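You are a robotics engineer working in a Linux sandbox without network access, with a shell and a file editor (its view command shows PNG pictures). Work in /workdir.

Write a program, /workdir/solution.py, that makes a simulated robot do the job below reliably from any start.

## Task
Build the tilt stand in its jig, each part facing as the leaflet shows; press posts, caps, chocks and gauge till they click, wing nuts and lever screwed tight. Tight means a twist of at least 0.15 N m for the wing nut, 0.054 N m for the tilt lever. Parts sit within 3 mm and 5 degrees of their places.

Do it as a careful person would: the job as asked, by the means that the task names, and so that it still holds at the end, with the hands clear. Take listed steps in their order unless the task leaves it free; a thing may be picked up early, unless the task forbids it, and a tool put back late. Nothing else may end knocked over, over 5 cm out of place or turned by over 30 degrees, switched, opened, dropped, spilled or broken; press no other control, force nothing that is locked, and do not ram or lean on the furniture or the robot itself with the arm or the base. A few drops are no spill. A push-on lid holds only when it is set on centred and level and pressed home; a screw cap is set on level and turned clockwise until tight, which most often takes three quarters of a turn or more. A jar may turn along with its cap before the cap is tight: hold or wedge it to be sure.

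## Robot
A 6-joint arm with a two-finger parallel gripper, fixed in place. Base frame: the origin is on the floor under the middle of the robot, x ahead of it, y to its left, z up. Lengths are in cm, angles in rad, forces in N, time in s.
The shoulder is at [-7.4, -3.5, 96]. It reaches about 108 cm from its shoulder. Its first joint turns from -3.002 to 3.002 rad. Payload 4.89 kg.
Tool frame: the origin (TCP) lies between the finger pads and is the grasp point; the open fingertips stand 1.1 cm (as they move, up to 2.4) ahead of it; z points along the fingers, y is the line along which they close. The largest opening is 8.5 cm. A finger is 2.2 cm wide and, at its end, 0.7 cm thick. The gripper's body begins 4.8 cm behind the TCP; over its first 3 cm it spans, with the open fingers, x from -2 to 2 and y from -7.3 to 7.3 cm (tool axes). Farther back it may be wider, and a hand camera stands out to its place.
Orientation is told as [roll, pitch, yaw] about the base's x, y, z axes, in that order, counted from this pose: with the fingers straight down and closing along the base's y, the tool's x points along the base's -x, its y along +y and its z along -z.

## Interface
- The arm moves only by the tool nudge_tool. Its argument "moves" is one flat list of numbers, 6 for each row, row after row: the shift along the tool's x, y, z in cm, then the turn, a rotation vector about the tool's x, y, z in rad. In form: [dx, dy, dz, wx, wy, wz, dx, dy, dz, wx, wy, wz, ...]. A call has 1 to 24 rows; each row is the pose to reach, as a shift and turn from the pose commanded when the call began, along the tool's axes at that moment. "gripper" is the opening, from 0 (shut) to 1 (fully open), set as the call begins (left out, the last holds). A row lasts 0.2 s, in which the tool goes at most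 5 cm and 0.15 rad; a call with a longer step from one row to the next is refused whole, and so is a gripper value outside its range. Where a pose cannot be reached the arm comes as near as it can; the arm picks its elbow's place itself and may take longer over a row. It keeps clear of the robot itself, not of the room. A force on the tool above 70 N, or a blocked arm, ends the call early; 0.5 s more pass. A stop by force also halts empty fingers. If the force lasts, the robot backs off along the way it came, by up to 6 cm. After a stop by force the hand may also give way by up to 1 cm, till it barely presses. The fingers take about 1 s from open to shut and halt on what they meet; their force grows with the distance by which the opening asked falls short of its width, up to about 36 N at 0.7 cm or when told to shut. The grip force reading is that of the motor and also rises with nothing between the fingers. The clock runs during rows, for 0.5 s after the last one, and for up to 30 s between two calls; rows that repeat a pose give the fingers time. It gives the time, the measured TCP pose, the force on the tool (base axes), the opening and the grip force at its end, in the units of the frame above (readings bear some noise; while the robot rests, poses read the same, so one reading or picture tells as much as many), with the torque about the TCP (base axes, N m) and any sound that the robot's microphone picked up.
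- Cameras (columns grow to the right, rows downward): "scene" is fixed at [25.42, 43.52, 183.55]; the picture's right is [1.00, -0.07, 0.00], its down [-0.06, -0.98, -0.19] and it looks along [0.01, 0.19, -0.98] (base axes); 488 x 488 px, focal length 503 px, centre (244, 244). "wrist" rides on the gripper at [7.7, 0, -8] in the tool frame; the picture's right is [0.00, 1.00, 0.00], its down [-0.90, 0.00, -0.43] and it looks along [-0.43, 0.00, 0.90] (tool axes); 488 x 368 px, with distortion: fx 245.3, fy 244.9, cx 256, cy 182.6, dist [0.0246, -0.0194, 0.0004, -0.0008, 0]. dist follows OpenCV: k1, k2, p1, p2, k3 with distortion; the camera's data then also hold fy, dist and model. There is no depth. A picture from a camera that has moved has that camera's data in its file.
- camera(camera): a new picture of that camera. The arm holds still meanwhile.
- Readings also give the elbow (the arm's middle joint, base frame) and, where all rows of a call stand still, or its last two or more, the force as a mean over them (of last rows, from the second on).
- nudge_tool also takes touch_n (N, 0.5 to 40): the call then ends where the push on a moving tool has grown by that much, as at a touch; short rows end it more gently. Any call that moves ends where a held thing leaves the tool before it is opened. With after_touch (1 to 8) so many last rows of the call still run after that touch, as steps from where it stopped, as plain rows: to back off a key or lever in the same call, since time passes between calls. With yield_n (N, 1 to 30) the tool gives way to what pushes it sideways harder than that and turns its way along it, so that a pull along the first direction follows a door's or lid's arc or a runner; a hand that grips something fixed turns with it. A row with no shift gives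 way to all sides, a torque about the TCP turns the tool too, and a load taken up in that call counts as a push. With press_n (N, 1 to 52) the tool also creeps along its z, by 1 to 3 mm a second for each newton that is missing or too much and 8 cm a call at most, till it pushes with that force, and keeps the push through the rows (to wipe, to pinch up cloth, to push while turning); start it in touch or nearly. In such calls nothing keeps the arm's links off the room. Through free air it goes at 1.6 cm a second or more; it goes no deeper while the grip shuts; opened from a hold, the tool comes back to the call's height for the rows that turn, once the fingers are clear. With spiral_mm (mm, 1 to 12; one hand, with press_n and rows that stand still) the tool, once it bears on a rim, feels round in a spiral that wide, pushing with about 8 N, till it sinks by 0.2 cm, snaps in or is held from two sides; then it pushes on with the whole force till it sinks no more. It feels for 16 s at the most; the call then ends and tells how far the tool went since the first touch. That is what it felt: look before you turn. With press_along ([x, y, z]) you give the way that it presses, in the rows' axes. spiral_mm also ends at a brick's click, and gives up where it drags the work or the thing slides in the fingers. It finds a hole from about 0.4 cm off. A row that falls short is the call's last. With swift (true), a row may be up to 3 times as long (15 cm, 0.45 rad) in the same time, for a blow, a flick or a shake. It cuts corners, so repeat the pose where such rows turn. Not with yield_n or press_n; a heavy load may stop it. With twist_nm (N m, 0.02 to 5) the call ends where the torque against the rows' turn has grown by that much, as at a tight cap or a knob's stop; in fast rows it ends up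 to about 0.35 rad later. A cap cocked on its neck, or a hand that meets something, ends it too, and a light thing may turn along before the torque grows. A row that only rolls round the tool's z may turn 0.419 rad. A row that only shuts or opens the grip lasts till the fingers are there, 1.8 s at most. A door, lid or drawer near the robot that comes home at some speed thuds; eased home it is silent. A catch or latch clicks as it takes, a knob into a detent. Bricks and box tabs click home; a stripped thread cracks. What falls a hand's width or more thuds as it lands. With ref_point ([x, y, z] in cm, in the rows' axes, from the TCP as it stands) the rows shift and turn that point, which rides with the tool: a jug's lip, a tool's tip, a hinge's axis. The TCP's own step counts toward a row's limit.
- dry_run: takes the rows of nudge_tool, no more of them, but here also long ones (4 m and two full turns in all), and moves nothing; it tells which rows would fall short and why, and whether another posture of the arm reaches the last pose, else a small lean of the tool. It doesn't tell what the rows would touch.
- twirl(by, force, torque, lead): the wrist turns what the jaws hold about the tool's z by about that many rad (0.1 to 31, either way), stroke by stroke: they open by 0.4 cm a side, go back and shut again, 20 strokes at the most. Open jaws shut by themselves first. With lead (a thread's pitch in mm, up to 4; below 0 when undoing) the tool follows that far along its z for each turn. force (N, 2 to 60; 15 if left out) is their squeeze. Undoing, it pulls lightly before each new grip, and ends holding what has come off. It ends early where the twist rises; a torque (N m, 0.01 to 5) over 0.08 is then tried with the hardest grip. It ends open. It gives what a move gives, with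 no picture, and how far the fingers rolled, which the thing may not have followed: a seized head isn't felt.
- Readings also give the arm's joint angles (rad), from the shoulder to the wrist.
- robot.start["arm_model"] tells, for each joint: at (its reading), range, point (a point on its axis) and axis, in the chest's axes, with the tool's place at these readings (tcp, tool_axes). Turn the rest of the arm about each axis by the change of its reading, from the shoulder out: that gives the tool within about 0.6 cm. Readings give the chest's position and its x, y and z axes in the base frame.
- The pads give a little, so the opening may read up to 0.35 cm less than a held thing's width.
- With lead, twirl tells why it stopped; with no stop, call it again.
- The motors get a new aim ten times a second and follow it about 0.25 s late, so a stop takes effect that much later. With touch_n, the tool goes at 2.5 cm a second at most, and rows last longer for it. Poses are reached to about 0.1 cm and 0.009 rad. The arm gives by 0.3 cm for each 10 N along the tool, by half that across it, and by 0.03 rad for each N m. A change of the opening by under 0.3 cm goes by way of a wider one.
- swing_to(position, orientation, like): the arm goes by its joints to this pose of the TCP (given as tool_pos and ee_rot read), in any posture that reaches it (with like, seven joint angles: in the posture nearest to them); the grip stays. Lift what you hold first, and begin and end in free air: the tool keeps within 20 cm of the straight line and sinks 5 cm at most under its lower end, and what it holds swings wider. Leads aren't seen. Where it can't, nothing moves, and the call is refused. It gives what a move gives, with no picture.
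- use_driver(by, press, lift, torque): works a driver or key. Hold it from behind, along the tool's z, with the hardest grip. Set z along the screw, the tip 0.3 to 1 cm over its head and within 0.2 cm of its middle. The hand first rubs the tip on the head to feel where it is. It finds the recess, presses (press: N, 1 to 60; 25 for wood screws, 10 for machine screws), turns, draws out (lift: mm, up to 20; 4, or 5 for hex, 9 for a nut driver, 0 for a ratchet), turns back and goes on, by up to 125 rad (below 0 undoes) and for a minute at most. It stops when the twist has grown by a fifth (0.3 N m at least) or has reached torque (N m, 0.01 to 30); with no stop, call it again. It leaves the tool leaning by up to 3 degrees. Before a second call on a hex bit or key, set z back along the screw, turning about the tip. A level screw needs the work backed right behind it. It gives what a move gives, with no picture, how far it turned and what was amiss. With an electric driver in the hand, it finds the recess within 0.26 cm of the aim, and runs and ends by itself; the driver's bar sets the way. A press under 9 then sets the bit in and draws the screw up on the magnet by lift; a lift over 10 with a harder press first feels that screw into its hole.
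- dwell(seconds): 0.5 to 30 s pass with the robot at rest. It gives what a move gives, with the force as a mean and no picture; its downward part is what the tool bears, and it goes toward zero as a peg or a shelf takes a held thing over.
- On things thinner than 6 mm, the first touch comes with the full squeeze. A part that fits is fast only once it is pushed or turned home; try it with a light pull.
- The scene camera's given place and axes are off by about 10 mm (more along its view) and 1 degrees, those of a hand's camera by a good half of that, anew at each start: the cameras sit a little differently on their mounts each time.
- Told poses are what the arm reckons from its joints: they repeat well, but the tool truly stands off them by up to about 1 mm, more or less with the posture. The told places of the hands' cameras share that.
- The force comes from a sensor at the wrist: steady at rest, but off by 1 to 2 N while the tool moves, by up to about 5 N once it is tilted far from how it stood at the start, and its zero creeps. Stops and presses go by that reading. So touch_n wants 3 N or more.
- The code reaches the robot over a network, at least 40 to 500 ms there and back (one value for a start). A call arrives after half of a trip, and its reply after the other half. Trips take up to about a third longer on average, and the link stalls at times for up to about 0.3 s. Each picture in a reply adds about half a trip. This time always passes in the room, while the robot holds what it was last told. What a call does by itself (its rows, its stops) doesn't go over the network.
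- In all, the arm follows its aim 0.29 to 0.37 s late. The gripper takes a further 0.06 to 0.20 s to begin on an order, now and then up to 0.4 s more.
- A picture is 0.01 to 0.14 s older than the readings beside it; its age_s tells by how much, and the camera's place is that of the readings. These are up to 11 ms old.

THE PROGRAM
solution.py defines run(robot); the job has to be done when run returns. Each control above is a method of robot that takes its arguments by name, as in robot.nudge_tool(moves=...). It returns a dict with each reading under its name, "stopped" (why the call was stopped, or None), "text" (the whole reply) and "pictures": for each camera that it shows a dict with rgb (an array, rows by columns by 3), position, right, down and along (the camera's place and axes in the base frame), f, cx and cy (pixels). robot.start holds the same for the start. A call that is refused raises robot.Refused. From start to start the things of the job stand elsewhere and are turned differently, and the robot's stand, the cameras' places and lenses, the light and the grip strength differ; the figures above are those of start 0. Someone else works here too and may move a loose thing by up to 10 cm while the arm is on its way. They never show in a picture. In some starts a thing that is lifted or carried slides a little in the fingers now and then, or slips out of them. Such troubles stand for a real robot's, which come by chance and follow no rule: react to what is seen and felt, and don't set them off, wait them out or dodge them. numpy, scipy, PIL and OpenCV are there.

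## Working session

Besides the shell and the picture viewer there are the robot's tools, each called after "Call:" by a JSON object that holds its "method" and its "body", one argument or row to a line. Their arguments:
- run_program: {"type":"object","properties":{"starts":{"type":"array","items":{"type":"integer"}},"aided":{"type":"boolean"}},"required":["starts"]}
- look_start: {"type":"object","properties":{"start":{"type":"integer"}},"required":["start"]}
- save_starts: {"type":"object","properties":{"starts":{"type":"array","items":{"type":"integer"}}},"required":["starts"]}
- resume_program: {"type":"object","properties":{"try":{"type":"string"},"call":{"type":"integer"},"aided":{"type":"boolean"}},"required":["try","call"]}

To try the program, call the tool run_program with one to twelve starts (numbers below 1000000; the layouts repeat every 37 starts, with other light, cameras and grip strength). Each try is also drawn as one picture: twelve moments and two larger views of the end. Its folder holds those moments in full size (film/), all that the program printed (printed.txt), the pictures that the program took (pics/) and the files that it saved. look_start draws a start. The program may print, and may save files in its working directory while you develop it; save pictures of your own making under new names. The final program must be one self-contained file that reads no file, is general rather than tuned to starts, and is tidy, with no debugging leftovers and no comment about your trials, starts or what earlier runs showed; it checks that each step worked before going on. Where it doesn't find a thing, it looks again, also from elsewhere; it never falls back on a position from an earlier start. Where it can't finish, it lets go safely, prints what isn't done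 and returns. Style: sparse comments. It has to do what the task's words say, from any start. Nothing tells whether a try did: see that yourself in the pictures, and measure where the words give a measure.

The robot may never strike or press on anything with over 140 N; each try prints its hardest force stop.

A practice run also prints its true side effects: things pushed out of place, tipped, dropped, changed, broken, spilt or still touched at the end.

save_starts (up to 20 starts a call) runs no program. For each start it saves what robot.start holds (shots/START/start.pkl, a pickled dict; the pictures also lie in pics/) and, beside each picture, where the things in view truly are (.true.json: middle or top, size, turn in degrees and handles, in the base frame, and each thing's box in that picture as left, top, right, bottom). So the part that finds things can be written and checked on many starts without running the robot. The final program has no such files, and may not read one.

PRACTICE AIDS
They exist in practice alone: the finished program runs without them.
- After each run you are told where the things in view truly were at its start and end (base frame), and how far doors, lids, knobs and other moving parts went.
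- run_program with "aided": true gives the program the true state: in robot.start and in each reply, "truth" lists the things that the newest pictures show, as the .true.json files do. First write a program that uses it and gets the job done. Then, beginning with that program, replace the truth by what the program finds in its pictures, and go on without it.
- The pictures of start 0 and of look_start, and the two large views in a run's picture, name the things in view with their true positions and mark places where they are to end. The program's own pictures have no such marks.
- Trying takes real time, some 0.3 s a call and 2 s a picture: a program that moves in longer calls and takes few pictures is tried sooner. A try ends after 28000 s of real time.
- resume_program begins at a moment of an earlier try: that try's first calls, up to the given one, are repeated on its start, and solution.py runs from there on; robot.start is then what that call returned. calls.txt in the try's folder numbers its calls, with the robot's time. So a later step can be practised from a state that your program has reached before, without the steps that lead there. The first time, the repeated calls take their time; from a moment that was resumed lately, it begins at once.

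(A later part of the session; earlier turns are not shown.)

Call:
{"method": "run_program", "body": {
  "starts": [1024,1025,1026,1027,1028,1029,1030,1031,1032,1033,1034,1035]
}}

```text
start 1024: the program ran to its end; ended at 989 s after 544 calls; force stops 0; side effects: none; picture: runs/034_start1024/film.png
truly, at the start (base frame, cm): bearing upright middle [67.6, 47.4, 78.9], turned -160.0 degrees; thick washer middle [35.1, 44.8, 76.8], turned -45.0 degrees; bearing upright middle [37.7, 63.0, 77.1], turned 137.0 degrees; thick washer middle [39.5, 49.1, 76.8], turned -45.0 degrees; tilt platform middle [81.8, 24.8, 78.0], turned -45.0 degrees; wing nut middle [60.3, 52.0, 76.7], turned -159.0 degrees; rest post middle [65.4, 15.9, 78.5], turned -45.0 degrees; wing nut middle [42.1, 59.1, 76.7], turned -117.0 degrees; rest post middle [68.9, 12.4, 78.5], turned -45.0 degrees; bearing cap middle [56.4, 65.9, 74.7], turned 25.0 degrees; wheel chock middle [37.5, 38.0, 76.6], turned 47.0 degrees; bearing cap middle [44.3, 32.6, 76.5], turned 145.0 degrees; wheel chock middle [47.2, 41.2, 76.6], turned -176.0 degrees; angle gauge middle [25.3, 51.2, 75.5], turned -138.0 degrees; tilt lever middle [48.4, 28.1, 79.2], turned -22.0 degrees; stand base middle [60.5, 33.6, 77.3], turned -45.0 degrees
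truly, at the end (base frame, cm): bearing upright middle [55.4, 40.9, 79.8], turned -45.0 degrees; thick washer middle [70.4, 31.0, 77.6], turned -18.0 degrees; bearing upright middle [67.8, 28.5, 79.8], turned -45.0 degrees; thick washer middle [57.9, 43.5, 77.6], turned -33.0 degrees; tilt platform middle [59.9, 31.9, 82.5], turned -45.0 degrees; wing nut middle [57.9, 43.5, 78.7], turned 153.0 degrees; wing nut middle [70.3, 31.0, 78.7], turned 137.0 degrees; rest post middle [59.9, 26.7, 79.4], turned -72.0 degrees; bearing cap middle [66.6, 27.4, 83.0], turned -45.0 degrees; wheel chock middle [62.7, 28.4, 83.5], turned 134.0 degrees; bearing cap middle [54.2, 39.8, 83.0], turned -46.0 degrees; wheel chock middle [55.3, 36.0, 83.5], turned 135.0 degrees; angle gauge middle [55.3, 28.5, 84.1], turned -46.0 degrees; tilt lever middle [68.0, 26.0, 85.8], turned 134.0 degrees; stand base middle [60.4, 33.6, 77.3], turned -45.0 degrees; blue project board middle [62.2, 35.4, 75.8], turned -45.0 degrees
The tilt stand is built.
Clicks: 7. Twists: left wing nut 0.47 N m, right wing nut 0.47 N m, lever 0.31 N m

start 1025: the program ran to its end; ended at 1114 s after 684 calls; force stops 0; side effects: none; picture: runs/034_start1025/film.png
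truly, at the start (base frame, cm): bearing upright middle [0.1, 57.1, 78.0], turned 109.0 degrees; thick washer middle [13.2, 56.5, 76.8], turned 0.0 degrees; bearing upright middle [8.8, 79.7, 78.9], turned 164.0 degrees; thick washer middle [13.2, 62.7, 76.8], turned 0.0 degrees; tilt platform middle [60.3, 75.4, 78.0], turned 0.0 degrees; wing nut middle [28.0, 54.1, 76.7], turned -24.0 degrees; rest post middle [55.0, 57.5, 78.5], turned 0.0 degrees; wing nut middle [1.4, 69.3, 74.9], turned 145.0 degrees; rest post middle [60.0, 57.5, 78.5], turned 0.0 degrees; bearing cap middle [28.2, 77.3, 76.5], turned 41.0 degrees; wheel chock middle [46.8, 77.9, 76.6], turned -158.0 degrees; bearing cap middle [1.0, 75.7, 74.7], turned 160.0 degrees; wheel chock middle [35.1, 80.5, 76.6], turned 176.0 degrees; angle gauge middle [19.1, 79.1, 77.3], turned 61.0 degrees; tilt lever middle [51.3, 51.1, 77.4], turned -144.0 degrees; stand base middle [39.0, 66.5, 77.3], turned 0.0 degrees
truly, at the end (base frame, cm): bearing upright middle [47.9, 68.1, 79.8], turned 0.0 degrees; thick washer middle [47.9, 71.7, 77.6], turned 52.0 degrees; bearing upright middle [30.3, 68.1, 79.8], turned 0.0 degrees; thick washer middle [30.3, 71.7, 77.6], turned 68.0 degrees; tilt platform middle [40.0, 64.9, 82.5], turned 0.0 degrees; wing nut middle [30.3, 71.7, 78.7], turned -169.0 degrees; wing nut middle [47.9, 71.7, 78.7], turned -6.0 degrees; rest post middle [43.6, 61.3, 79.4], turned 3.0 degrees; bearing cap middle [30.3, 66.5, 83.0], turned 1.0 degrees; wheel chock middle [44.5, 64.5, 83.5], turned 180.0 degrees; bearing cap middle [47.9, 66.5, 83.0], turned 0.0 degrees; wheel chock middle [33.9, 64.5, 83.5], turned 0.0 degrees; angle gauge middle [39.1, 59.3, 84.1], turned 0.0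 degrees; tilt lever middle [49.9, 66.5, 85.8], turned -58.0 degrees; stand base middle [39.1, 66.5, 77.3], turned 0.0 degrees; blue project board middle [39.0, 69.0, 75.8], turned 0.0 degrees
The tilt stand is built.
Clicks: 7. Twists: left wing nut 0.40 N m, right wing nut 0.48 N m, lever 0.14 N m

start 1026: the program ran to its end; ended at 1071 s after 583 calls; force stops 0; side effects: none; picture: runs/034_start1026/film.png
truly, at the start (base frame, cm): bearing upright middle [48.7, 48.8, 78.9], turned 51.0 degrees; thick washer middle [42.2, 30.6, 76.8], turned -45.0 degrees; bearing upright middle [69.6, 40.4, 78.9], turned -143.0 degrees; thick washer middle [46.6, 35.0, 76.8], turned -45.0 degrees; tilt platform middle [88.9, 10.7, 78.0], turned -45.0 degrees; wing nut middle [43.0, 21.5, 74.9], turned 2.0 degrees; rest post middle [72.5, 1.8, 78.5], turned -45.0 degrees; wing nut middle [46.6, 43.8, 76.7], turned -106.0 degrees; rest post middle [76.0, -1.8, 78.5], turned -45.0 degrees; bearing cap middle [58.3, 48.6, 76.5], turned -67.0 degrees; wheel chock middle [78.6, 25.2, 76.6], turned 150.0 degrees; bearing cap middle [52.6, 12.6, 74.7], turned -92.0 degrees; wheel chock middle [36.8, 42.4, 74.8], turned 166.0 degrees; angle gauge middle [56.0, 44.1, 77.3], turned 133.0 degrees; tilt lever middle [58.7, 10.5, 79.2], turned -78.0 degrees
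truly, at the end (base frame, cm): bearing upright middle [75.0, 14.3, 79.8], turned -45.0 degrees; thick washer middle [77.5, 16.9, 77.6], turned 111.0 degrees; bearing upright middle [62.5, 26.8, 79.8], turned -45.0 degrees; thick washer middle [65.1, 29.3, 77.6], turned 7.0 degrees; tilt platform middle [67.1, 17.7, 82.5], turned -45.0 degrees; wing nut middle [65.1, 29.3, 78.7], turned -37.0 degrees; wing nut middle [77.5, 16.9, 78.7], turned 129.0 degrees; bearing cap middle [61.4, 25.7, 83.0], turned 135.0 degrees; wheel chock middle [62.5, 21.7, 83.5], turned 135.0 degrees; bearing cap middle [73.9, 13.2, 83.0], turned -45.0 degrees; wheel chock middle [70.0, 14.2, 83.5], turned 135.0 degrees; angle gauge middle [62.6, 14.3, 84.1], turned -45.0 degrees; tilt lever middle [75.2, 11.8, 85.8], turned -105.0 degrees; stand base middle [67.6, 19.4, 77.3], turned -45.0 degrees; blue project board middle [69.3, 21.2, 75.8], turned -45.0 degrees; tilt stand leaflet middle [91.4, 42.7, 87.3], turned -37.0 degrees
The tilt stand is built.
Clicks: 7. Twists: left wing nut 0.40 N m, right wing nut 0.45 N m, lever 0.26 N m

start 1027: the program ran to its end; ended at 1085 s after 604 calls; force stops 0; side effects: none; picture: runs/034_start1027/film.png
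truly, at the start (base frame, cm): bearing upright middle [60.8, 16.4, 78.9], turned 74.0 degrees; thick washer middle [38.7, 41.2, 76.8], turned -45.0 degrees; bearing upright middle [27.1, 49.8, 77.1], turned -35.0 degrees; thick washer middle [43.1, 45.6, 76.8], turned -45.0 degrees; tilt platform middle [85.3, 21.3, 78.0], turned -45.0 degrees; wing nut middle [59.0, 46.8, 76.7], turned -145.0 degrees; rest post middle [68.9, 12.4, 78.5], turned -45.0 degrees; wing nut middle [50.1, 47.4, 76.7], turned -111.0 degrees; rest post middle [72.5, 8.8, 78.5], turned -45.0 degrees; bearing cap middle [49.7, 36.8, 76.5], turned 91.0 degrees; wheel chock middle [40.4, 58.2, 74.8], turned -151.0 degrees; bearing cap middle [64.5, 46.4, 76.5], turned -33.0 degrees; wheel chock middle [61.2, 66.2, 74.8], turned -136.0 degrees; angle gauge middle [44.1, 61.2, 75.5], turned -166.0 degrees; tilt lever middle [73.8, 18.5, 79.2], turned 137.0 degrees; stand base middle [64.0, 30.1, 77.3], turned -45.0 degrees
truly, at the end (base frame, cm): bearing upright middle [58.9, 37.4, 79.8], turned -46.0 degrees; thick washer middle [73.9, 27.5, 77.6], turned -70.0 degrees; bearing upright middle [71.3, 25.0, 79.8], turned -45.0 degrees; thick washer middle [61.5, 40.0, 77.6], turned 5.0 degrees; tilt platform middle [63.4, 28.4, 82.5], turned -45.0 degrees; wing nut middle [61.5, 40.0, 78.7], turned -32.0 degrees; wing nut middle [73.9, 27.5, 78.7], turned 140.0 degrees; bearing cap middle [57.8, 36.3, 83.0], turned -45.0 degrees; wheel chock middle [58.8, 32.4, 83.5], turned -45.0 degrees; bearing cap middle [70.2, 23.8, 83.0], turned -44.0 degrees; wheel chock middle [66.3, 24.9, 83.5], turned -45.0 degrees; angle gauge middle [58.9, 25.0, 84.1], turned -45.0 degrees; tilt lever middle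 [71.5, 22.5, 85.8], turned -129.0 degrees; stand base middle [64.0, 30.1, 77.3], turned -45.0 degrees; blue project board middle [65.8, 31.8, 75.8], turned -45.0 degrees; tilt stand leaflet middle [86.9, 52.8, 87.3], turned -53.0 degrees
The tilt stand is built.
Clicks: 7. Twists: left wing nut 0.50 N m, right wing nut 0.40 N m, lever 0.26 N m

start 1028: the program ran to its end; ended at 917 s after 566 calls; force stops 0; side effects: none; picture: runs/034_start1028/film.png
truly, at the start (base frame, cm): bearing upright middle [28.1, 57.2, 77.1], turned 77.0 degrees; thick washer middle [38.7, 48.3, 76.8], turned -45.0 degrees; bearing upright middle [43.9, 72.3, 74.8], turned -39.0 degrees; thick washer middle [43.1, 52.7, 76.8], turned -45.0 degrees; tilt platform middle [86.4, 25.5, 78.0], turned -35.0 degrees; wing nut middle [48.4, 35.1, 76.7], turned -30.0 degrees; rest post middle [68.9, 19.4, 78.5], turned -45.0 degrees; wing nut middle [48.3, 54.9, 76.7], turned 137.0 degrees; rest post middle [72.5, 15.9, 78.5], turned -45.0 degrees; bearing cap middle [59.8, 56.2, 76.5], turned -165.0 degrees; wheel chock middle [75.8, 48.1, 76.6], turned -32.0 degrees; bearing cap middle [78.4, 40.9, 76.5], turned 148.0 degrees; wheel chock middle [37.8, 64.6, 74.8], turned -38.0 degrees; angle gauge middle [55.0, 69.7, 77.3], turned -148.0 degrees; tilt lever middle [76.9, 2.1, 77.4], turned 35.0 degrees
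truly, at the end (base frame, cm): bearing upright middle [58.9, 44.5, 79.8], turned -45.0 degrees; thick washer middle [73.9, 34.5, 77.6], turned -17.0 degrees; bearing upright middle [71.3, 32.0, 79.8], turned -45.0 degrees; thick washer middle [61.5, 47.0, 77.6], turned 120.0 degrees; tilt platform middle [63.4, 35.4, 82.5], turned -45.0 degrees; wing nut middle [73.9, 34.5, 78.7], turned -35.0 degrees; wing nut middle [61.5, 47.0, 78.7], turned 156.0 degrees; bearing cap middle [57.8, 43.4, 83.0], turned -45.0 degrees; wheel chock middle [58.8, 39.5, 83.5], turned -45.0 degrees; bearing cap middle [70.2, 30.9, 83.0], turned -45.0 degrees; wheel chock middle [66.3, 32.0, 83.5], turned -45.0 degrees; angle gauge middle [58.8, 32.1, 84.1], turned -45.0 degrees; tilt lever middle [71.5, 29.5, 85.8], turned -60.0 degrees; stand base middle [64.0, 37.1, 77.3], turned -45.0 degrees; blue project board middle [65.7, 38.9, 75.8], turned -45.0 degrees; tilt stand leaflet middle [90.6, 54.2, 87.3], turned -41.0 degrees
The tilt stand is built.
Clicks: 7. Twists: left wing nut 0.47 N m, right wing nut 0.42 N m, lever 0.17 N m

start 1029: the program ran to its end; ended at 930 s after 525 calls; force stops 0; side effects: none; picture: runs/034_start1029/film.png
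truly, at the start (base frame, cm): bearing upright middle [39.2, 48.2, 78.9], turned -111.0 degrees; thick washer middle [13.2, 51.5, 76.8], turned 0.0 degrees; bearing upright middle [7.4, 74.3, 78.9], turned 79.0 degrees; thick washer middle [13.2, 57.7, 76.8], turned 0.0 degrees; tilt platform middle [60.3, 70.4, 78.0], turned 0.0 degrees; rest post middle [55.0, 52.5, 78.5], turned 0.0 degrees; wing nut middle [10.0, 81.3, 75.1], turned -60.0 degrees; rest post middle [60.0, 52.5, 78.5], turned 0.0 degrees; bearing cap middle [12.8, 62.7, 76.5], turned 143.0 degrees; wheel chock middle [35.6, 77.4, 76.6], turned 89.0 degrees; bearing cap middle [24.9, 73.2, 76.5], turned -42.0 degrees; wheel chock middle [43.5, 75.0, 76.6], turned -59.0 degrees; angle gauge middle [23.8, 49.0, 77.3], turned -175.0 degrees; tilt lever middle [71.6, 49.7, 79.2], turned -18.0 degrees; stand base middle [39.0, 61.5, 77.3], turned 0.0 degrees; blue project board middle [39.0, 64.0, 75.8], turned 0.0 degrees
truly, at the end (base frame, cm): bearing upright middle [30.2, 63.1, 79.8], turned 0.0 degrees; thick washer middle [47.9, 66.7, 77.6], turned 97.0 degrees; bearing upright middle [47.8, 63.1, 79.8], turned 0.0 degrees; thick washer middle [30.2, 66.7, 77.6], turned 92.0 degrees; tilt platform middle [39.8, 59.9, 82.5], turned 0.0 degrees; wing nut middle [30.2, 66.7, 78.7], turned 4.0 degrees; wing nut middle [47.8, 66.6, 78.7], turned -4.0 degrees; bearing cap middle [47.8, 61.5, 83.0], turned 0.0 degrees; wheel chock middle [33.7, 59.5, 83.5], turned 0.0 degrees; bearing cap middle [30.2, 61.5, 83.0], turned 0.0 degrees; wheel chock middle [44.3, 59.4, 83.5], turned 0.0 degrees; angle gauge middle [38.9, 54.3, 84.1], turned -1.0 degrees; tilt lever middle [49.7, 61.4, 85.8], turned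 15.0 degrees; stand base middle [39.0, 61.5, 77.3], turned 0.0 degrees; blue project board middle [39.0, 64.0, 75.8], turned 0.0 degrees; tilt stand leaflet middle [37.4, 92.4, 87.3], turned -4.0 degrees
The tilt stand is built.
Clicks: 7. Twists: left wing nut 0.45 N m, right wing nut 0.40 N m, lever 0.30 N m

start 1030: the program ran to its end; ended at 1011 s after 594 calls; force stops 0; side effects: none; picture: runs/034_start1030/film.png
truly, at the start (base frame, cm): bearing upright middle [25.7, 65.7, 78.9], turned 3.0 degrees; thick washer middle [13.2, 56.5, 76.8], turned 0.0 degrees; bearing upright middle [13.6, 71.7, 78.9], turned 6.0 degrees; thick washer middle [13.2, 62.7, 76.8], turned 0.0 degrees; tilt platform middle [60.3, 75.4, 78.0], turned 0.0 degrees; wing nut middle [5.7, 68.3, 76.7], turned 117.0 degrees; rest post middle [55.0, 57.5, 78.5], turned 0.0 degrees; wing nut middle [38.5, 51.8, 75.4], turned -94.0 degrees; rest post middle [60.0, 57.5, 78.5], turned 0.0 degrees; bearing cap middle [44.2, 77.7, 76.5], turned 21.0 degrees; wheel chock middle [1.1, 63.5, 74.8], turned -140.0 degrees; bearing cap middle [9.3, 55.2, 76.5], turned -45.0 degrees; wheel chock middle [10.9, 81.4, 76.6], turned -85.0 degrees; angle gauge middle [12.2, 87.1, 75.5], turned -13.0 degrees; tilt lever middle [71.1, 55.4, 79.2], turned -47.0 degrees
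truly, at the end (base frame, cm): bearing upright middle [30.2, 68.2, 79.8], turned 0.0 degrees; thick washer middle [47.8, 71.7, 77.6], turned -7.0 degrees; bearing upright middle [47.8, 68.1, 79.8], turned 0.0 degrees; thick washer middle [30.2, 71.8, 77.6], turned -16.0 degrees; tilt platform middle [39.7, 64.9, 82.5], turned 0.0 degrees; wing nut middle [47.8, 71.7, 78.7], turned 175.0 degrees; wing nut middle [30.2, 71.8, 78.7], turned -169.0 degrees; bearing cap middle [30.2, 66.6, 83.0], turned -1.0 degrees; wheel chock middle [33.6, 64.6, 83.5], turned 180.0 degrees; bearing cap middle [47.8, 66.5, 83.0], turned 0.0 degrees; wheel chock middle [44.2, 64.5, 83.5], turned 180.0 degrees; angle gauge middle [38.9, 59.4, 84.1], turned -1.0 degrees; tilt lever middle [49.6, 66.5, 85.8], turned -132.0 degrees; stand base middle [39.0, 66.5, 77.3], turned 0.0 degrees; blue project board middle [39.0, 69.0, 75.8], turned 0.0 degrees; tilt stand leaflet middle [46.0, 99.8, 87.3], turned 4.0 degrees
The tilt stand is built.
Clicks: 7. Twists: left wing nut 0.43 N m, right wing nut 0.43 N m, lever 0.35 N m

start 1031: the program ran to its end; ended at 1042 s after 572 calls; force stops 0; side effects: none; picture: runs/034_start1031/film.png
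truly, at the start (base frame, cm): bearing upright middle [11.7, 87.0, 78.9], turned -171.0 degrees; thick washer middle [13.2, 61.5, 76.8], turned 0.0 degrees; bearing upright middle [18.5, 66.6, 78.9], turned 0.0 degrees; thick washer middle [13.2, 67.7, 76.8], turned 0.0 degrees; tilt platform middle [60.3, 80.4, 78.0], turned 0.0 degrees; wing nut middle [30.8, 56.7, 75.2], turned 125.0 degrees; rest post middle [55.0, 62.5, 78.5], turned 0.0 degrees; wing nut middle [9.1, 72.7, 76.7], turned -177.0 degrees; rest post middle [60.0, 62.5, 78.5], turned 0.0 degrees; bearing cap middle [4.9, 55.5, 74.7], turned 118.0 degrees; wheel chock middle [38.0, 58.9, 76.6], turned 92.0 degrees; bearing cap middle [34.2, 84.0, 76.5], turned 179.0 degrees; wheel chock middle [18.4, 74.9, 76.6], turned -135.0 degrees; angle gauge middle [2.6, 70.4, 75.5], turned -24.0 degrees; tilt lever middle [70.5, 58.2, 79.2], turned -65.0 degrees
truly, at the end (base frame, cm): bearing upright middle [47.9, 73.2, 79.8], turned 0.0 degrees; thick washer middle [47.8, 76.8, 77.6], turned 52.0 degrees; bearing upright middle [30.3, 73.1, 79.8], turned 0.0 degrees; thick washer middle [30.3, 76.8, 77.6], turned -82.0 degrees; tilt platform middle [39.9, 70.0, 82.5], turned 0.0 degrees; wing nut middle [47.9, 76.7, 78.7], turned -2.0 degrees; wing nut middle [30.3, 76.8, 78.7], turned -171.0 degrees; bearing cap middle [47.9, 71.6, 83.0], turned 180.0 degrees; wheel chock middle [33.8, 69.6, 83.5], turned 0.0 degrees; bearing cap middle [30.2, 71.5, 83.0], turned 180.0 degrees; wheel chock middle [44.4, 69.5, 83.5], turned 0.0 degrees; angle gauge middle [39.1, 64.4, 84.1], turned 0.0 degrees; tilt lever middle [49.8, 71.5, 85.8], turned -127.0 degrees; stand base middle [39.0, 71.6, 77.3], turned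 0.0 degrees; blue project board middle [39.0, 74.0, 75.8], turned 0.0 degrees; tilt stand leaflet middle [41.2, 105.3, 87.3], turned -5.0 degrees
The tilt stand is built.
Clicks: 7. Twists: left wing nut 0.40 N m, right wing nut 0.47 N m, lever 0.39 N m

start 1032: the program ran to its end; ended at 100 s after 82 calls; force stops 0; side effects: none; picture: runs/034_start1032/film.png
truly, at the start (base frame, cm): bearing upright middle [27.7, 47.8, 78.1], turned -126.0 degrees; thick washer middle [31.6, 34.2, 76.8], turned -45.0 degrees; bearing upright middle [46.7, 55.3, 78.9], turned 91.0 degrees; thick washer middle [36.0, 38.5, 76.8], turned -45.0 degrees; tilt platform middle [78.3, 14.2, 78.0], turned -45.0 degrees; wing nut middle [33.2, 28.9, 76.7], turned -7.0 degrees; rest post middle [61.9, 5.3, 78.5], turned -45.0 degrees; wing nut middle [36.1, 25.0, 76.7], turned -80.0 degrees; rest post middle [65.4, 1.8, 78.5], turned -45.0 degrees; bearing cap middle [45.0, 31.4, 76.5], turned -77.0 degrees; wheel chock middle [58.8, 36.8, 76.6], turned 141.0 degrees; bearing cap middle [66.0, 29.8, 76.5], turned 15.0 degrees; wheel chock middle [39.0, 19.5, 74.8], turned -152.0 degrees; angle gauge middle [22.1, 41.9, 75.0], turned -94.0 degrees; tilt lever middle [55.9, 8.2, 79.2], turned -110.0 degrees; stand base middle [56.9, 23.0, 77.3], turned -45.0 degrees
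truly, at the end (base frame, cm): bearing upright middle [27.7, 47.8, 78.1], turned -126.0 degrees; thick washer middle [31.6, 34.2, 76.8], turned -45.0 degrees; bearing upright middle [46.7, 55.3, 78.9], turned 91.0 degrees; thick washer middle [36.0, 38.5, 76.8], turned -45.0 degrees; tilt platform middle [78.3, 14.2, 78.0], turned -45.0 degrees; wing nut middle [33.2, 28.9, 76.7], turned -7.0 degrees; rest post middle [61.9, 5.3, 78.5], turned -45.0 degrees; wing nut middle [36.1, 25.0, 76.7], turned -80.0 degrees; rest post middle [65.4, 1.8, 78.5], turned -45.0 degrees; bearing cap middle [45.0, 31.4, 76.5], turned -77.0 degrees; wheel chock middle [58.8, 36.8, 76.6], turned 141.0 degrees; bearing cap middle [66.0, 29.8, 76.5], turned 15.0 degrees; wheel chock middle [39.0, 19.5, 74.8], turned -152.0 degrees; angle gauge middle [22.1, 41.9, 75.0], turned -94.0 degrees; tilt lever middle [55.9, 8.2, 79.2], turned -110.0 degrees
Stopped: the jig is not found. Not done: left upright, right upright, left washer, right washer, left wing nut, right wing nut, left post, right post, platform, left cap, right cap, left chock, right chock, gauge, lever

start 1033: the program ran to its end; ended at 1428 s after 683 calls; force stops 0; side effects: none; picture: runs/034_start1033/film.png
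truly, at the start (base frame, cm): bearing upright middle [69.2, 39.2, 78.9], turned -153.0 degrees; thick washer middle [35.1, 37.7, 76.8], turned -45.0 degrees; bearing upright middle [46.4, 61.5, 78.9], turned 30.0 degrees; thick washer middle [39.5, 42.1, 76.8], turned -45.0 degrees; tilt platform middle [81.8, 17.7, 78.0], turned -45.0 degrees; wing nut middle [54.1, 18.2, 76.7], turned 123.0 degrees; rest post middle [65.4, 8.8, 78.5], turned -45.0 degrees; wing nut middle [39.5, 26.5, 75.1], turned -166.0 degrees; rest post middle [68.9, 5.3, 78.5], turned -45.0 degrees; bearing cap middle [24.9, 40.9, 74.7], turned 21.0 degrees; wheel chock middle [52.0, 45.3, 76.6], turned 56.0 degrees; bearing cap middle [33.1, 49.5, 74.7], turned 142.0 degrees; wheel chock middle [29.7, 38.3, 76.6], turned 90.0 degrees; angle gauge middle [38.0, 57.3, 75.5], turned 134.0 degrees; tilt lever middle [79.6, -5.5, 77.4], turned -67.0 degrees
truly, at the end (base frame, cm): bearing upright middle [67.9, 21.4, 79.8], turned -45.0 degrees; thick washer middle [70.4, 23.9, 77.6], turned -39.0 degrees; bearing upright middle [55.4, 33.8, 79.8], turned -45.0 degrees; thick washer middle [58.0, 36.4, 77.6], turned -23.0 degrees; tilt platform middle [59.9, 24.8, 82.5], turned -45.0 degrees; wing nut middle [57.9, 36.4, 78.7], turned -29.0 degrees; rest post middle [53.6, 26.0, 79.4], turned -75.0 degrees; wing nut middle [70.4, 23.9, 78.7], turned 131.0 degrees; rest post middle [60.0, 19.6, 79.4], turned -57.0 degrees; bearing cap middle [54.3, 32.7, 83.0], turned 135.0 degrees; wheel chock middle [55.3, 28.9, 83.5], turned -46.0 degrees; bearing cap middle [66.7, 20.2, 83.0], turned 134.0 degrees; wheel chock middle [62.8, 21.3, 83.5], turned 135.0 degrees; angle gauge middle [55.4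, 21.4, 84.1], turned -45.0 degrees; tilt lever middle [68.0, 18.9, 85.8], turned -124.0 degrees; stand base middle [60.5, 26.5, 77.3], turned -45.0 degrees
The tilt stand is built.
Clicks: 7. Twists: left wing nut 0.43 N m, right wing nut 0.45 N m, lever 0.26 N m

start 1034: the program ran to its end; ended at 1114 s after 566 calls; force stops 0; side effects: none; picture: runs/034_start1034/film.png
truly, at the start (base frame, cm): bearing upright middle [13.5, 51.6, 78.9], turned 0.0 degrees; thick washer middle [3.2, 46.5, 76.8], turned 0.0 degrees; bearing upright middle [-10.0, 53.3, 78.0], turned 95.0 degrees; thick washer middle [3.2, 52.7, 76.8], turned 0.0 degrees; tilt platform middle [50.3, 65.4, 78.0], turned 0.0 degrees; wing nut middle [4.6, 55.7, 76.7], turned 7.0 degrees; rest post middle [45.0, 47.5, 78.5], turned 0.0 degrees; wing nut middle [-6.1, 58.6, 74.9], turned 83.0 degrees; rest post middle [50.0, 47.5, 78.5], turned 0.0 degrees; bearing cap middle [18.4, 71.7, 76.5], turned -11.0 degrees; wheel chock middle [23.1, 71.5, 76.6], turned -166.0 degrees; bearing cap middle [-2.5, 71.0, 76.5], turned 120.0 degrees; wheel chock middle [19.0, 41.2, 74.8], turned 64.0 degrees; angle gauge middle [4.9, 78.2, 75.5], turned 70.0 degrees; tilt lever middle [47.8, 40.5, 77.4], turned 0.0 degrees
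truly, at the end (base frame, cm): bearing upright middle [20.2, 58.1, 79.8], turned -1.0 degrees; thick washer middle [37.8, 61.7, 77.6], turned 32.0 degrees; bearing upright middle [37.8, 58.1, 79.8], turned 0.0 degrees; thick washer middle [20.3, 61.7, 77.6], turned 26.0 degrees; tilt platform middle [29.9, 54.9, 82.5], turned 0.0 degrees; wing nut middle [20.3, 61.7, 78.7], turned 7.0 degrees; wing nut middle [37.9, 61.6, 78.7], turned -2.0 degrees; bearing cap middle [20.2, 56.5, 83.0], turned 0.0 degrees; wheel chock middle [23.8, 54.5, 83.5], turned 0.0 degrees; bearing cap middle [37.8, 56.5, 83.0], turned 180.0 degrees; wheel chock middle [34.4, 54.4, 83.5], turned -180.0 degrees; angle gauge middle [29.0, 49.3, 84.1], turned 0.0 degrees; tilt lever middle [39.8, 56.4, 85.8], turned 72.0 degrees; stand base middle [29.0, 56.5, 77.3], turned 0.0 degrees; blue project board middle [29.0, 59.0, 75.8], turned 0.0 degrees; tilt stand leaflet middle [39.4, 89.3, 87.3], turned 3.0 degrees
The tilt stand is built.
Clicks: 7. Twists: left wing nut 0.43 N m, right wing nut 0.43 N m, lever 0.20 N m

start 1035: the program ran to its end; ended at 931 s after 563 calls; force stops 0; side effects: none; picture: runs/034_start1035/film.png
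truly, at the start (base frame, cm): bearing upright middle [30.8, 44.3, 77.1], turned 112.0 degrees; thick washer middle [35.1, 30.6, 76.8], turned -45.0 degrees; bearing upright middle [52.7, 53.4, 78.9], turned -1.0 degrees; thick washer middle [39.5, 35.0, 76.8], turned -45.0 degrees; tilt platform middle [81.8, 10.7, 78.0], turned -45.0 degrees; wing nut middle [52.5, 32.8, 76.7], turned -47.0 degrees; rest post middle [65.4, 1.8, 78.5], turned -45.0 degrees; wing nut middle [66.0, 38.8, 76.7], turned -53.0 degrees; rest post middle [68.9, -1.8, 78.5], turned -45.0 degrees; bearing cap middle [42.6, 46.2, 76.5], turned 126.0 degrees; wheel chock middle [70.1, 34.4, 76.6], turned 56.0 degrees; bearing cap middle [38.4, 20.9, 75.8], turned 164.0 degrees; wheel chock middle [26.5, 37.8, 74.8], turned -51.0 degrees; angle gauge middle [68.7, 27.4, 77.3], turned -79.0 degrees; tilt lever middle [69.8, 3.2, 79.2], turned -70.0 degrees; stand base middle [60.5, 19.4, 77.3], turned -45.0 degrees
truly, at the end (base frame, cm): bearing upright middle [67.8, 14.3, 79.8], turned -45.0 degrees; thick washer middle [70.4, 16.9, 77.6], turned -14.0 degrees; bearing upright middle [55.4, 26.8, 79.8], turned -46.0 degrees; thick washer middle [57.9, 29.4, 77.6], turned -53.0 degrees; tilt platform middle [59.8, 17.8, 82.5], turned -45.0 degrees; wing nut middle [57.9, 29.4, 78.7], turned -37.0 degrees; wing nut middle [70.3, 16.9, 78.7], turned -45.0 degrees; bearing cap middle [54.2, 25.7, 83.0], turned 134.0 degrees; wheel chock middle [55.3, 21.9, 83.5], turned -45.0 degrees; bearing cap middle [66.7, 13.2, 83.0], turned 134.0 degrees; wheel chock middle [62.7, 14.3, 83.5], turned 135.0 degrees; angle gauge middle [55.3, 14.4, 84.1], turned -46.0 degrees; tilt lever middle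 [68.0, 11.9, 85.8], turned -17.0 degrees; stand base middle [60.4, 19.5, 77.3], turned -45.0 degrees; blue project board middle [62.2, 21.2, 75.8], turned -45.0 degrees; tilt stand leaflet middle [84.6, 38.9, 87.3], turned -44.0 degrees
The tilt stand is built.
Clicks: 7. Twists: left wing nut 0.43 N m, right wing nut 0.44 N m, lever 0.49 N m
```

```bash
cd /workdir; ls runs/034_start1032 runs/034_start1032/pics | head -80; cat runs/034_start1032/printed.txt; cat src/e_jig.py
```

```text
runs/034_start1032:
calls.txt
film
film.png
pics
printed.txt
solution.py

runs/034_start1032/pics:
000_scene.json
000_scene.png
000_wrist.json
000_wrist.png
001_scene.json
001_scene.png
003_wrist.json
003_wrist.png
006_wrist.json
006_wrist.png
008_wrist.json
008_wrist.png
010_wrist.json
010_wrist.png
013_wrist.json
013_wrist.png
015_wrist.json
015_wrist.png
017_wrist.json
017_wrist.png
020_wrist.json
020_wrist.png
022_wrist.json
022_wrist.png
024_wrist.json
024_wrist.png
027_wrist.json
027_wrist.png
029_wrist.json
029_wrist.png
031_wrist.json
031_wrist.png
032_scene.json
032_scene.png
034_wrist.json
034_wrist.png
037_wrist.json
037_wrist.png
039_wrist.json
039_wrist.png
041_wrist.json
041_wrist.png
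044_wrist.json
044_wrist.png
046_wrist.json
046_wrist.png
048_wrist.json
048_wrist.png
051_wrist.json
051_wrist.png
053_wrist.json
053_wrist.png
055_wrist.json
055_wrist.png
058_wrist.json
058_wrist.png
060_wrist.json
060_wrist.png
062_wrist.json
062_wrist.png
063_scene.json
063_scene.png
065_wrist.json
065_wrist.png
068_wrist.json
068_wrist.png
070_wrist.json
070_wrist.png
072_wrist.json
072_wrist.png
075_wrist.json
Stopped: the jig is not found. Not done: left upright, right upright, left washer, right washer, left wing nut, right wing nut, left post, right post, platform, left cap, right cap, left chock, right chock, gauge, lever


# ---------------------------------------------------------------- finding the jig

BLUE_AREA = Shape([box(BOARD_X, BOARD_Y, (-0.1, 0)), box(11.6, 8.4, (0.2, 0.3))], step=0.6)


def blue_of(view):
    red, yellow, _ = cv2.split(cv2.GaussianBlur(view.tone, (0, 0), 1.0))
    plain = (red > -0.55) & (view.img.max(2) > 40)
    return (plain & (red + yellow < np.percentile((red + yellow)[plain], 5) + 0.27)).astype(np.float32)


def spot_board(views, middles, yaws, span):
    """The jig's rough pose from the board's colour, tried around each of the middles, and how well it matches."""
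    blues = [(2 * blue_of(v) - 1) * v.free for v in views]
    cells = np.stack(np.meshgrid(*[np.arange(-44, 45.0)] * 2), -1)
    templates = []
    for yaw in yaws:
        x, y = np.moveaxis(cells @ rz(yaw)[:2, :2], -1, 0)
        outside = np.maximum(abs(x) - BOARD_X[1], np.maximum(BOARD_Y[0] - y, y - BOARD_Y[1]))
        inside = np.maximum(11.6 - abs(x), 0) * np.maximum(8.4 - abs(y), 0) > 0
        templates.append(np.where(inside, -1, np.where(outside < 0, 1, -1.0 * (outside < 4))).astype(np.float32))
    best = (-1, HERE)
    for middle in middles:
        grid = middle + np.stack(np.meshgrid(*[np.arange(-44.0 - span, 45 + span)] * 2, [0]), -1)[:, :, 0]
        plans = [sample(blue, v.pixel(grid), cv2.BORDER_CONSTANT) for v, blue in zip(views, blues)]
        plan = sum(plans) / np.maximum(1, sum(abs(p) for p in plans))
        for yaw, template in zip(yaws, templates):
            _, score, _, (i, j) = cv2.minMaxLoc(cv2.matchTemplate(plan, template, cv2.TM_CCORR))
            if score / abs(template).sum() > best[0]:
                best = (score / abs(template).sum(), pose(grid[j + 44, i + 44], rz(yaw)))
    return best


class Lens:
    """What the wrist camera's true place and focal length differ by from the told ones."""

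    def __init__(self):
        self.shift, self.zoom, self.offset = np.zeros(6), 0.0, np.zeros(3)
        self.tint = np.zeros(3, np.float32)

    def place(self, view, slack=np.zeros(6)):
        view.T = shifted(view.told, -self.offset) @ twist(self.shift) @ twist(slack)
        view.f = view.told_f * (1 + self.zoom)
        view.tint = self.tint

    def calibrate(self, views, jig, height_known=False):
        """Fits lens and jig to the board's edges; gives the jig's pose in the views' frame and the share of edges found."""
        if len(views) > 3:
            A = np.vstack([np.c_[v.tool[:3, :3], np.eye(3)] for v in views])
            self.offset = np.linalg.lstsq(A, np.concatenate([(v.told - v.tool)[:3, 3] for v in views]), rcond=None)[0][3:]
        sigma = np.r_[3, 3, 0.01 if height_known else 3, 0.001, 0.001, 0.05,
                      1, 1, 1.5, 0.02, 0.02, 0.02, 0.005,
                      ([0.03] * 3 + [0.0012] * 3) * len(views)]
        x = np.r_[untwist(jig), self.shift, self.zoom, np.zeros(6 * len(views))]
        masks = [cv2.GaussianBlur(blue_of(v), (0, 0), 1)[..., None].repeat(3, 2) * 100 for v in views]
        for reach in (20, 20, 16, 12, 10, 8, 6, 5, 4, 4, 3, 3, 2, 2, 1.5, 1.5)[9 * height_known:]:
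            H, g, found = np.diag(sigma ** -2), -x / sigma ** 2, []
            for i, view in enumerate(views):
                own = np.arange(13 + 6 * i, 19 + 6 * i)
                self.place(view, x[own])
                view.hide_hand(int(reach) + 2)
                T = twist(x)
                for e in ([Edges(view, BLUE_AREA, T, reach, img=masks[i])] if reach > 5 else
                          [Edges(view, BOARD, T, reach, [(BASE, T)]), Edges(view, BASE, T, reach, [(BOARD, T)])]):
                    A = np.c_[e.by_object(0), e.by_camera(), ((e.uv - view.c) * e.normal).sum(1), e.by_camera()]
                    w = e.pull(reach / 2.5) * min(1, 4 / reach) ** 2
                    cols = np.r_[:13, own]
                    H[np.ix_(cols, cols)] += A.T @ (A * w[:, None])
                    g[cols] += A.T @ (w * e.offset)
                    found.append((w.sum(), e.weight.sum()))
            x += np.linalg.solve(H, g)
            self.shift, self.zoom = x[6:12].copy(), x[12]
        self.tint = np.median(np.vstack([v.tone[m[..., 0] > 99] for v, m in zip(views, masks)]), 0)
        self.slacks = x[13:].reshape(-1, 6)
        return twist(x), np.divide(*np.sum(found, 0))
```

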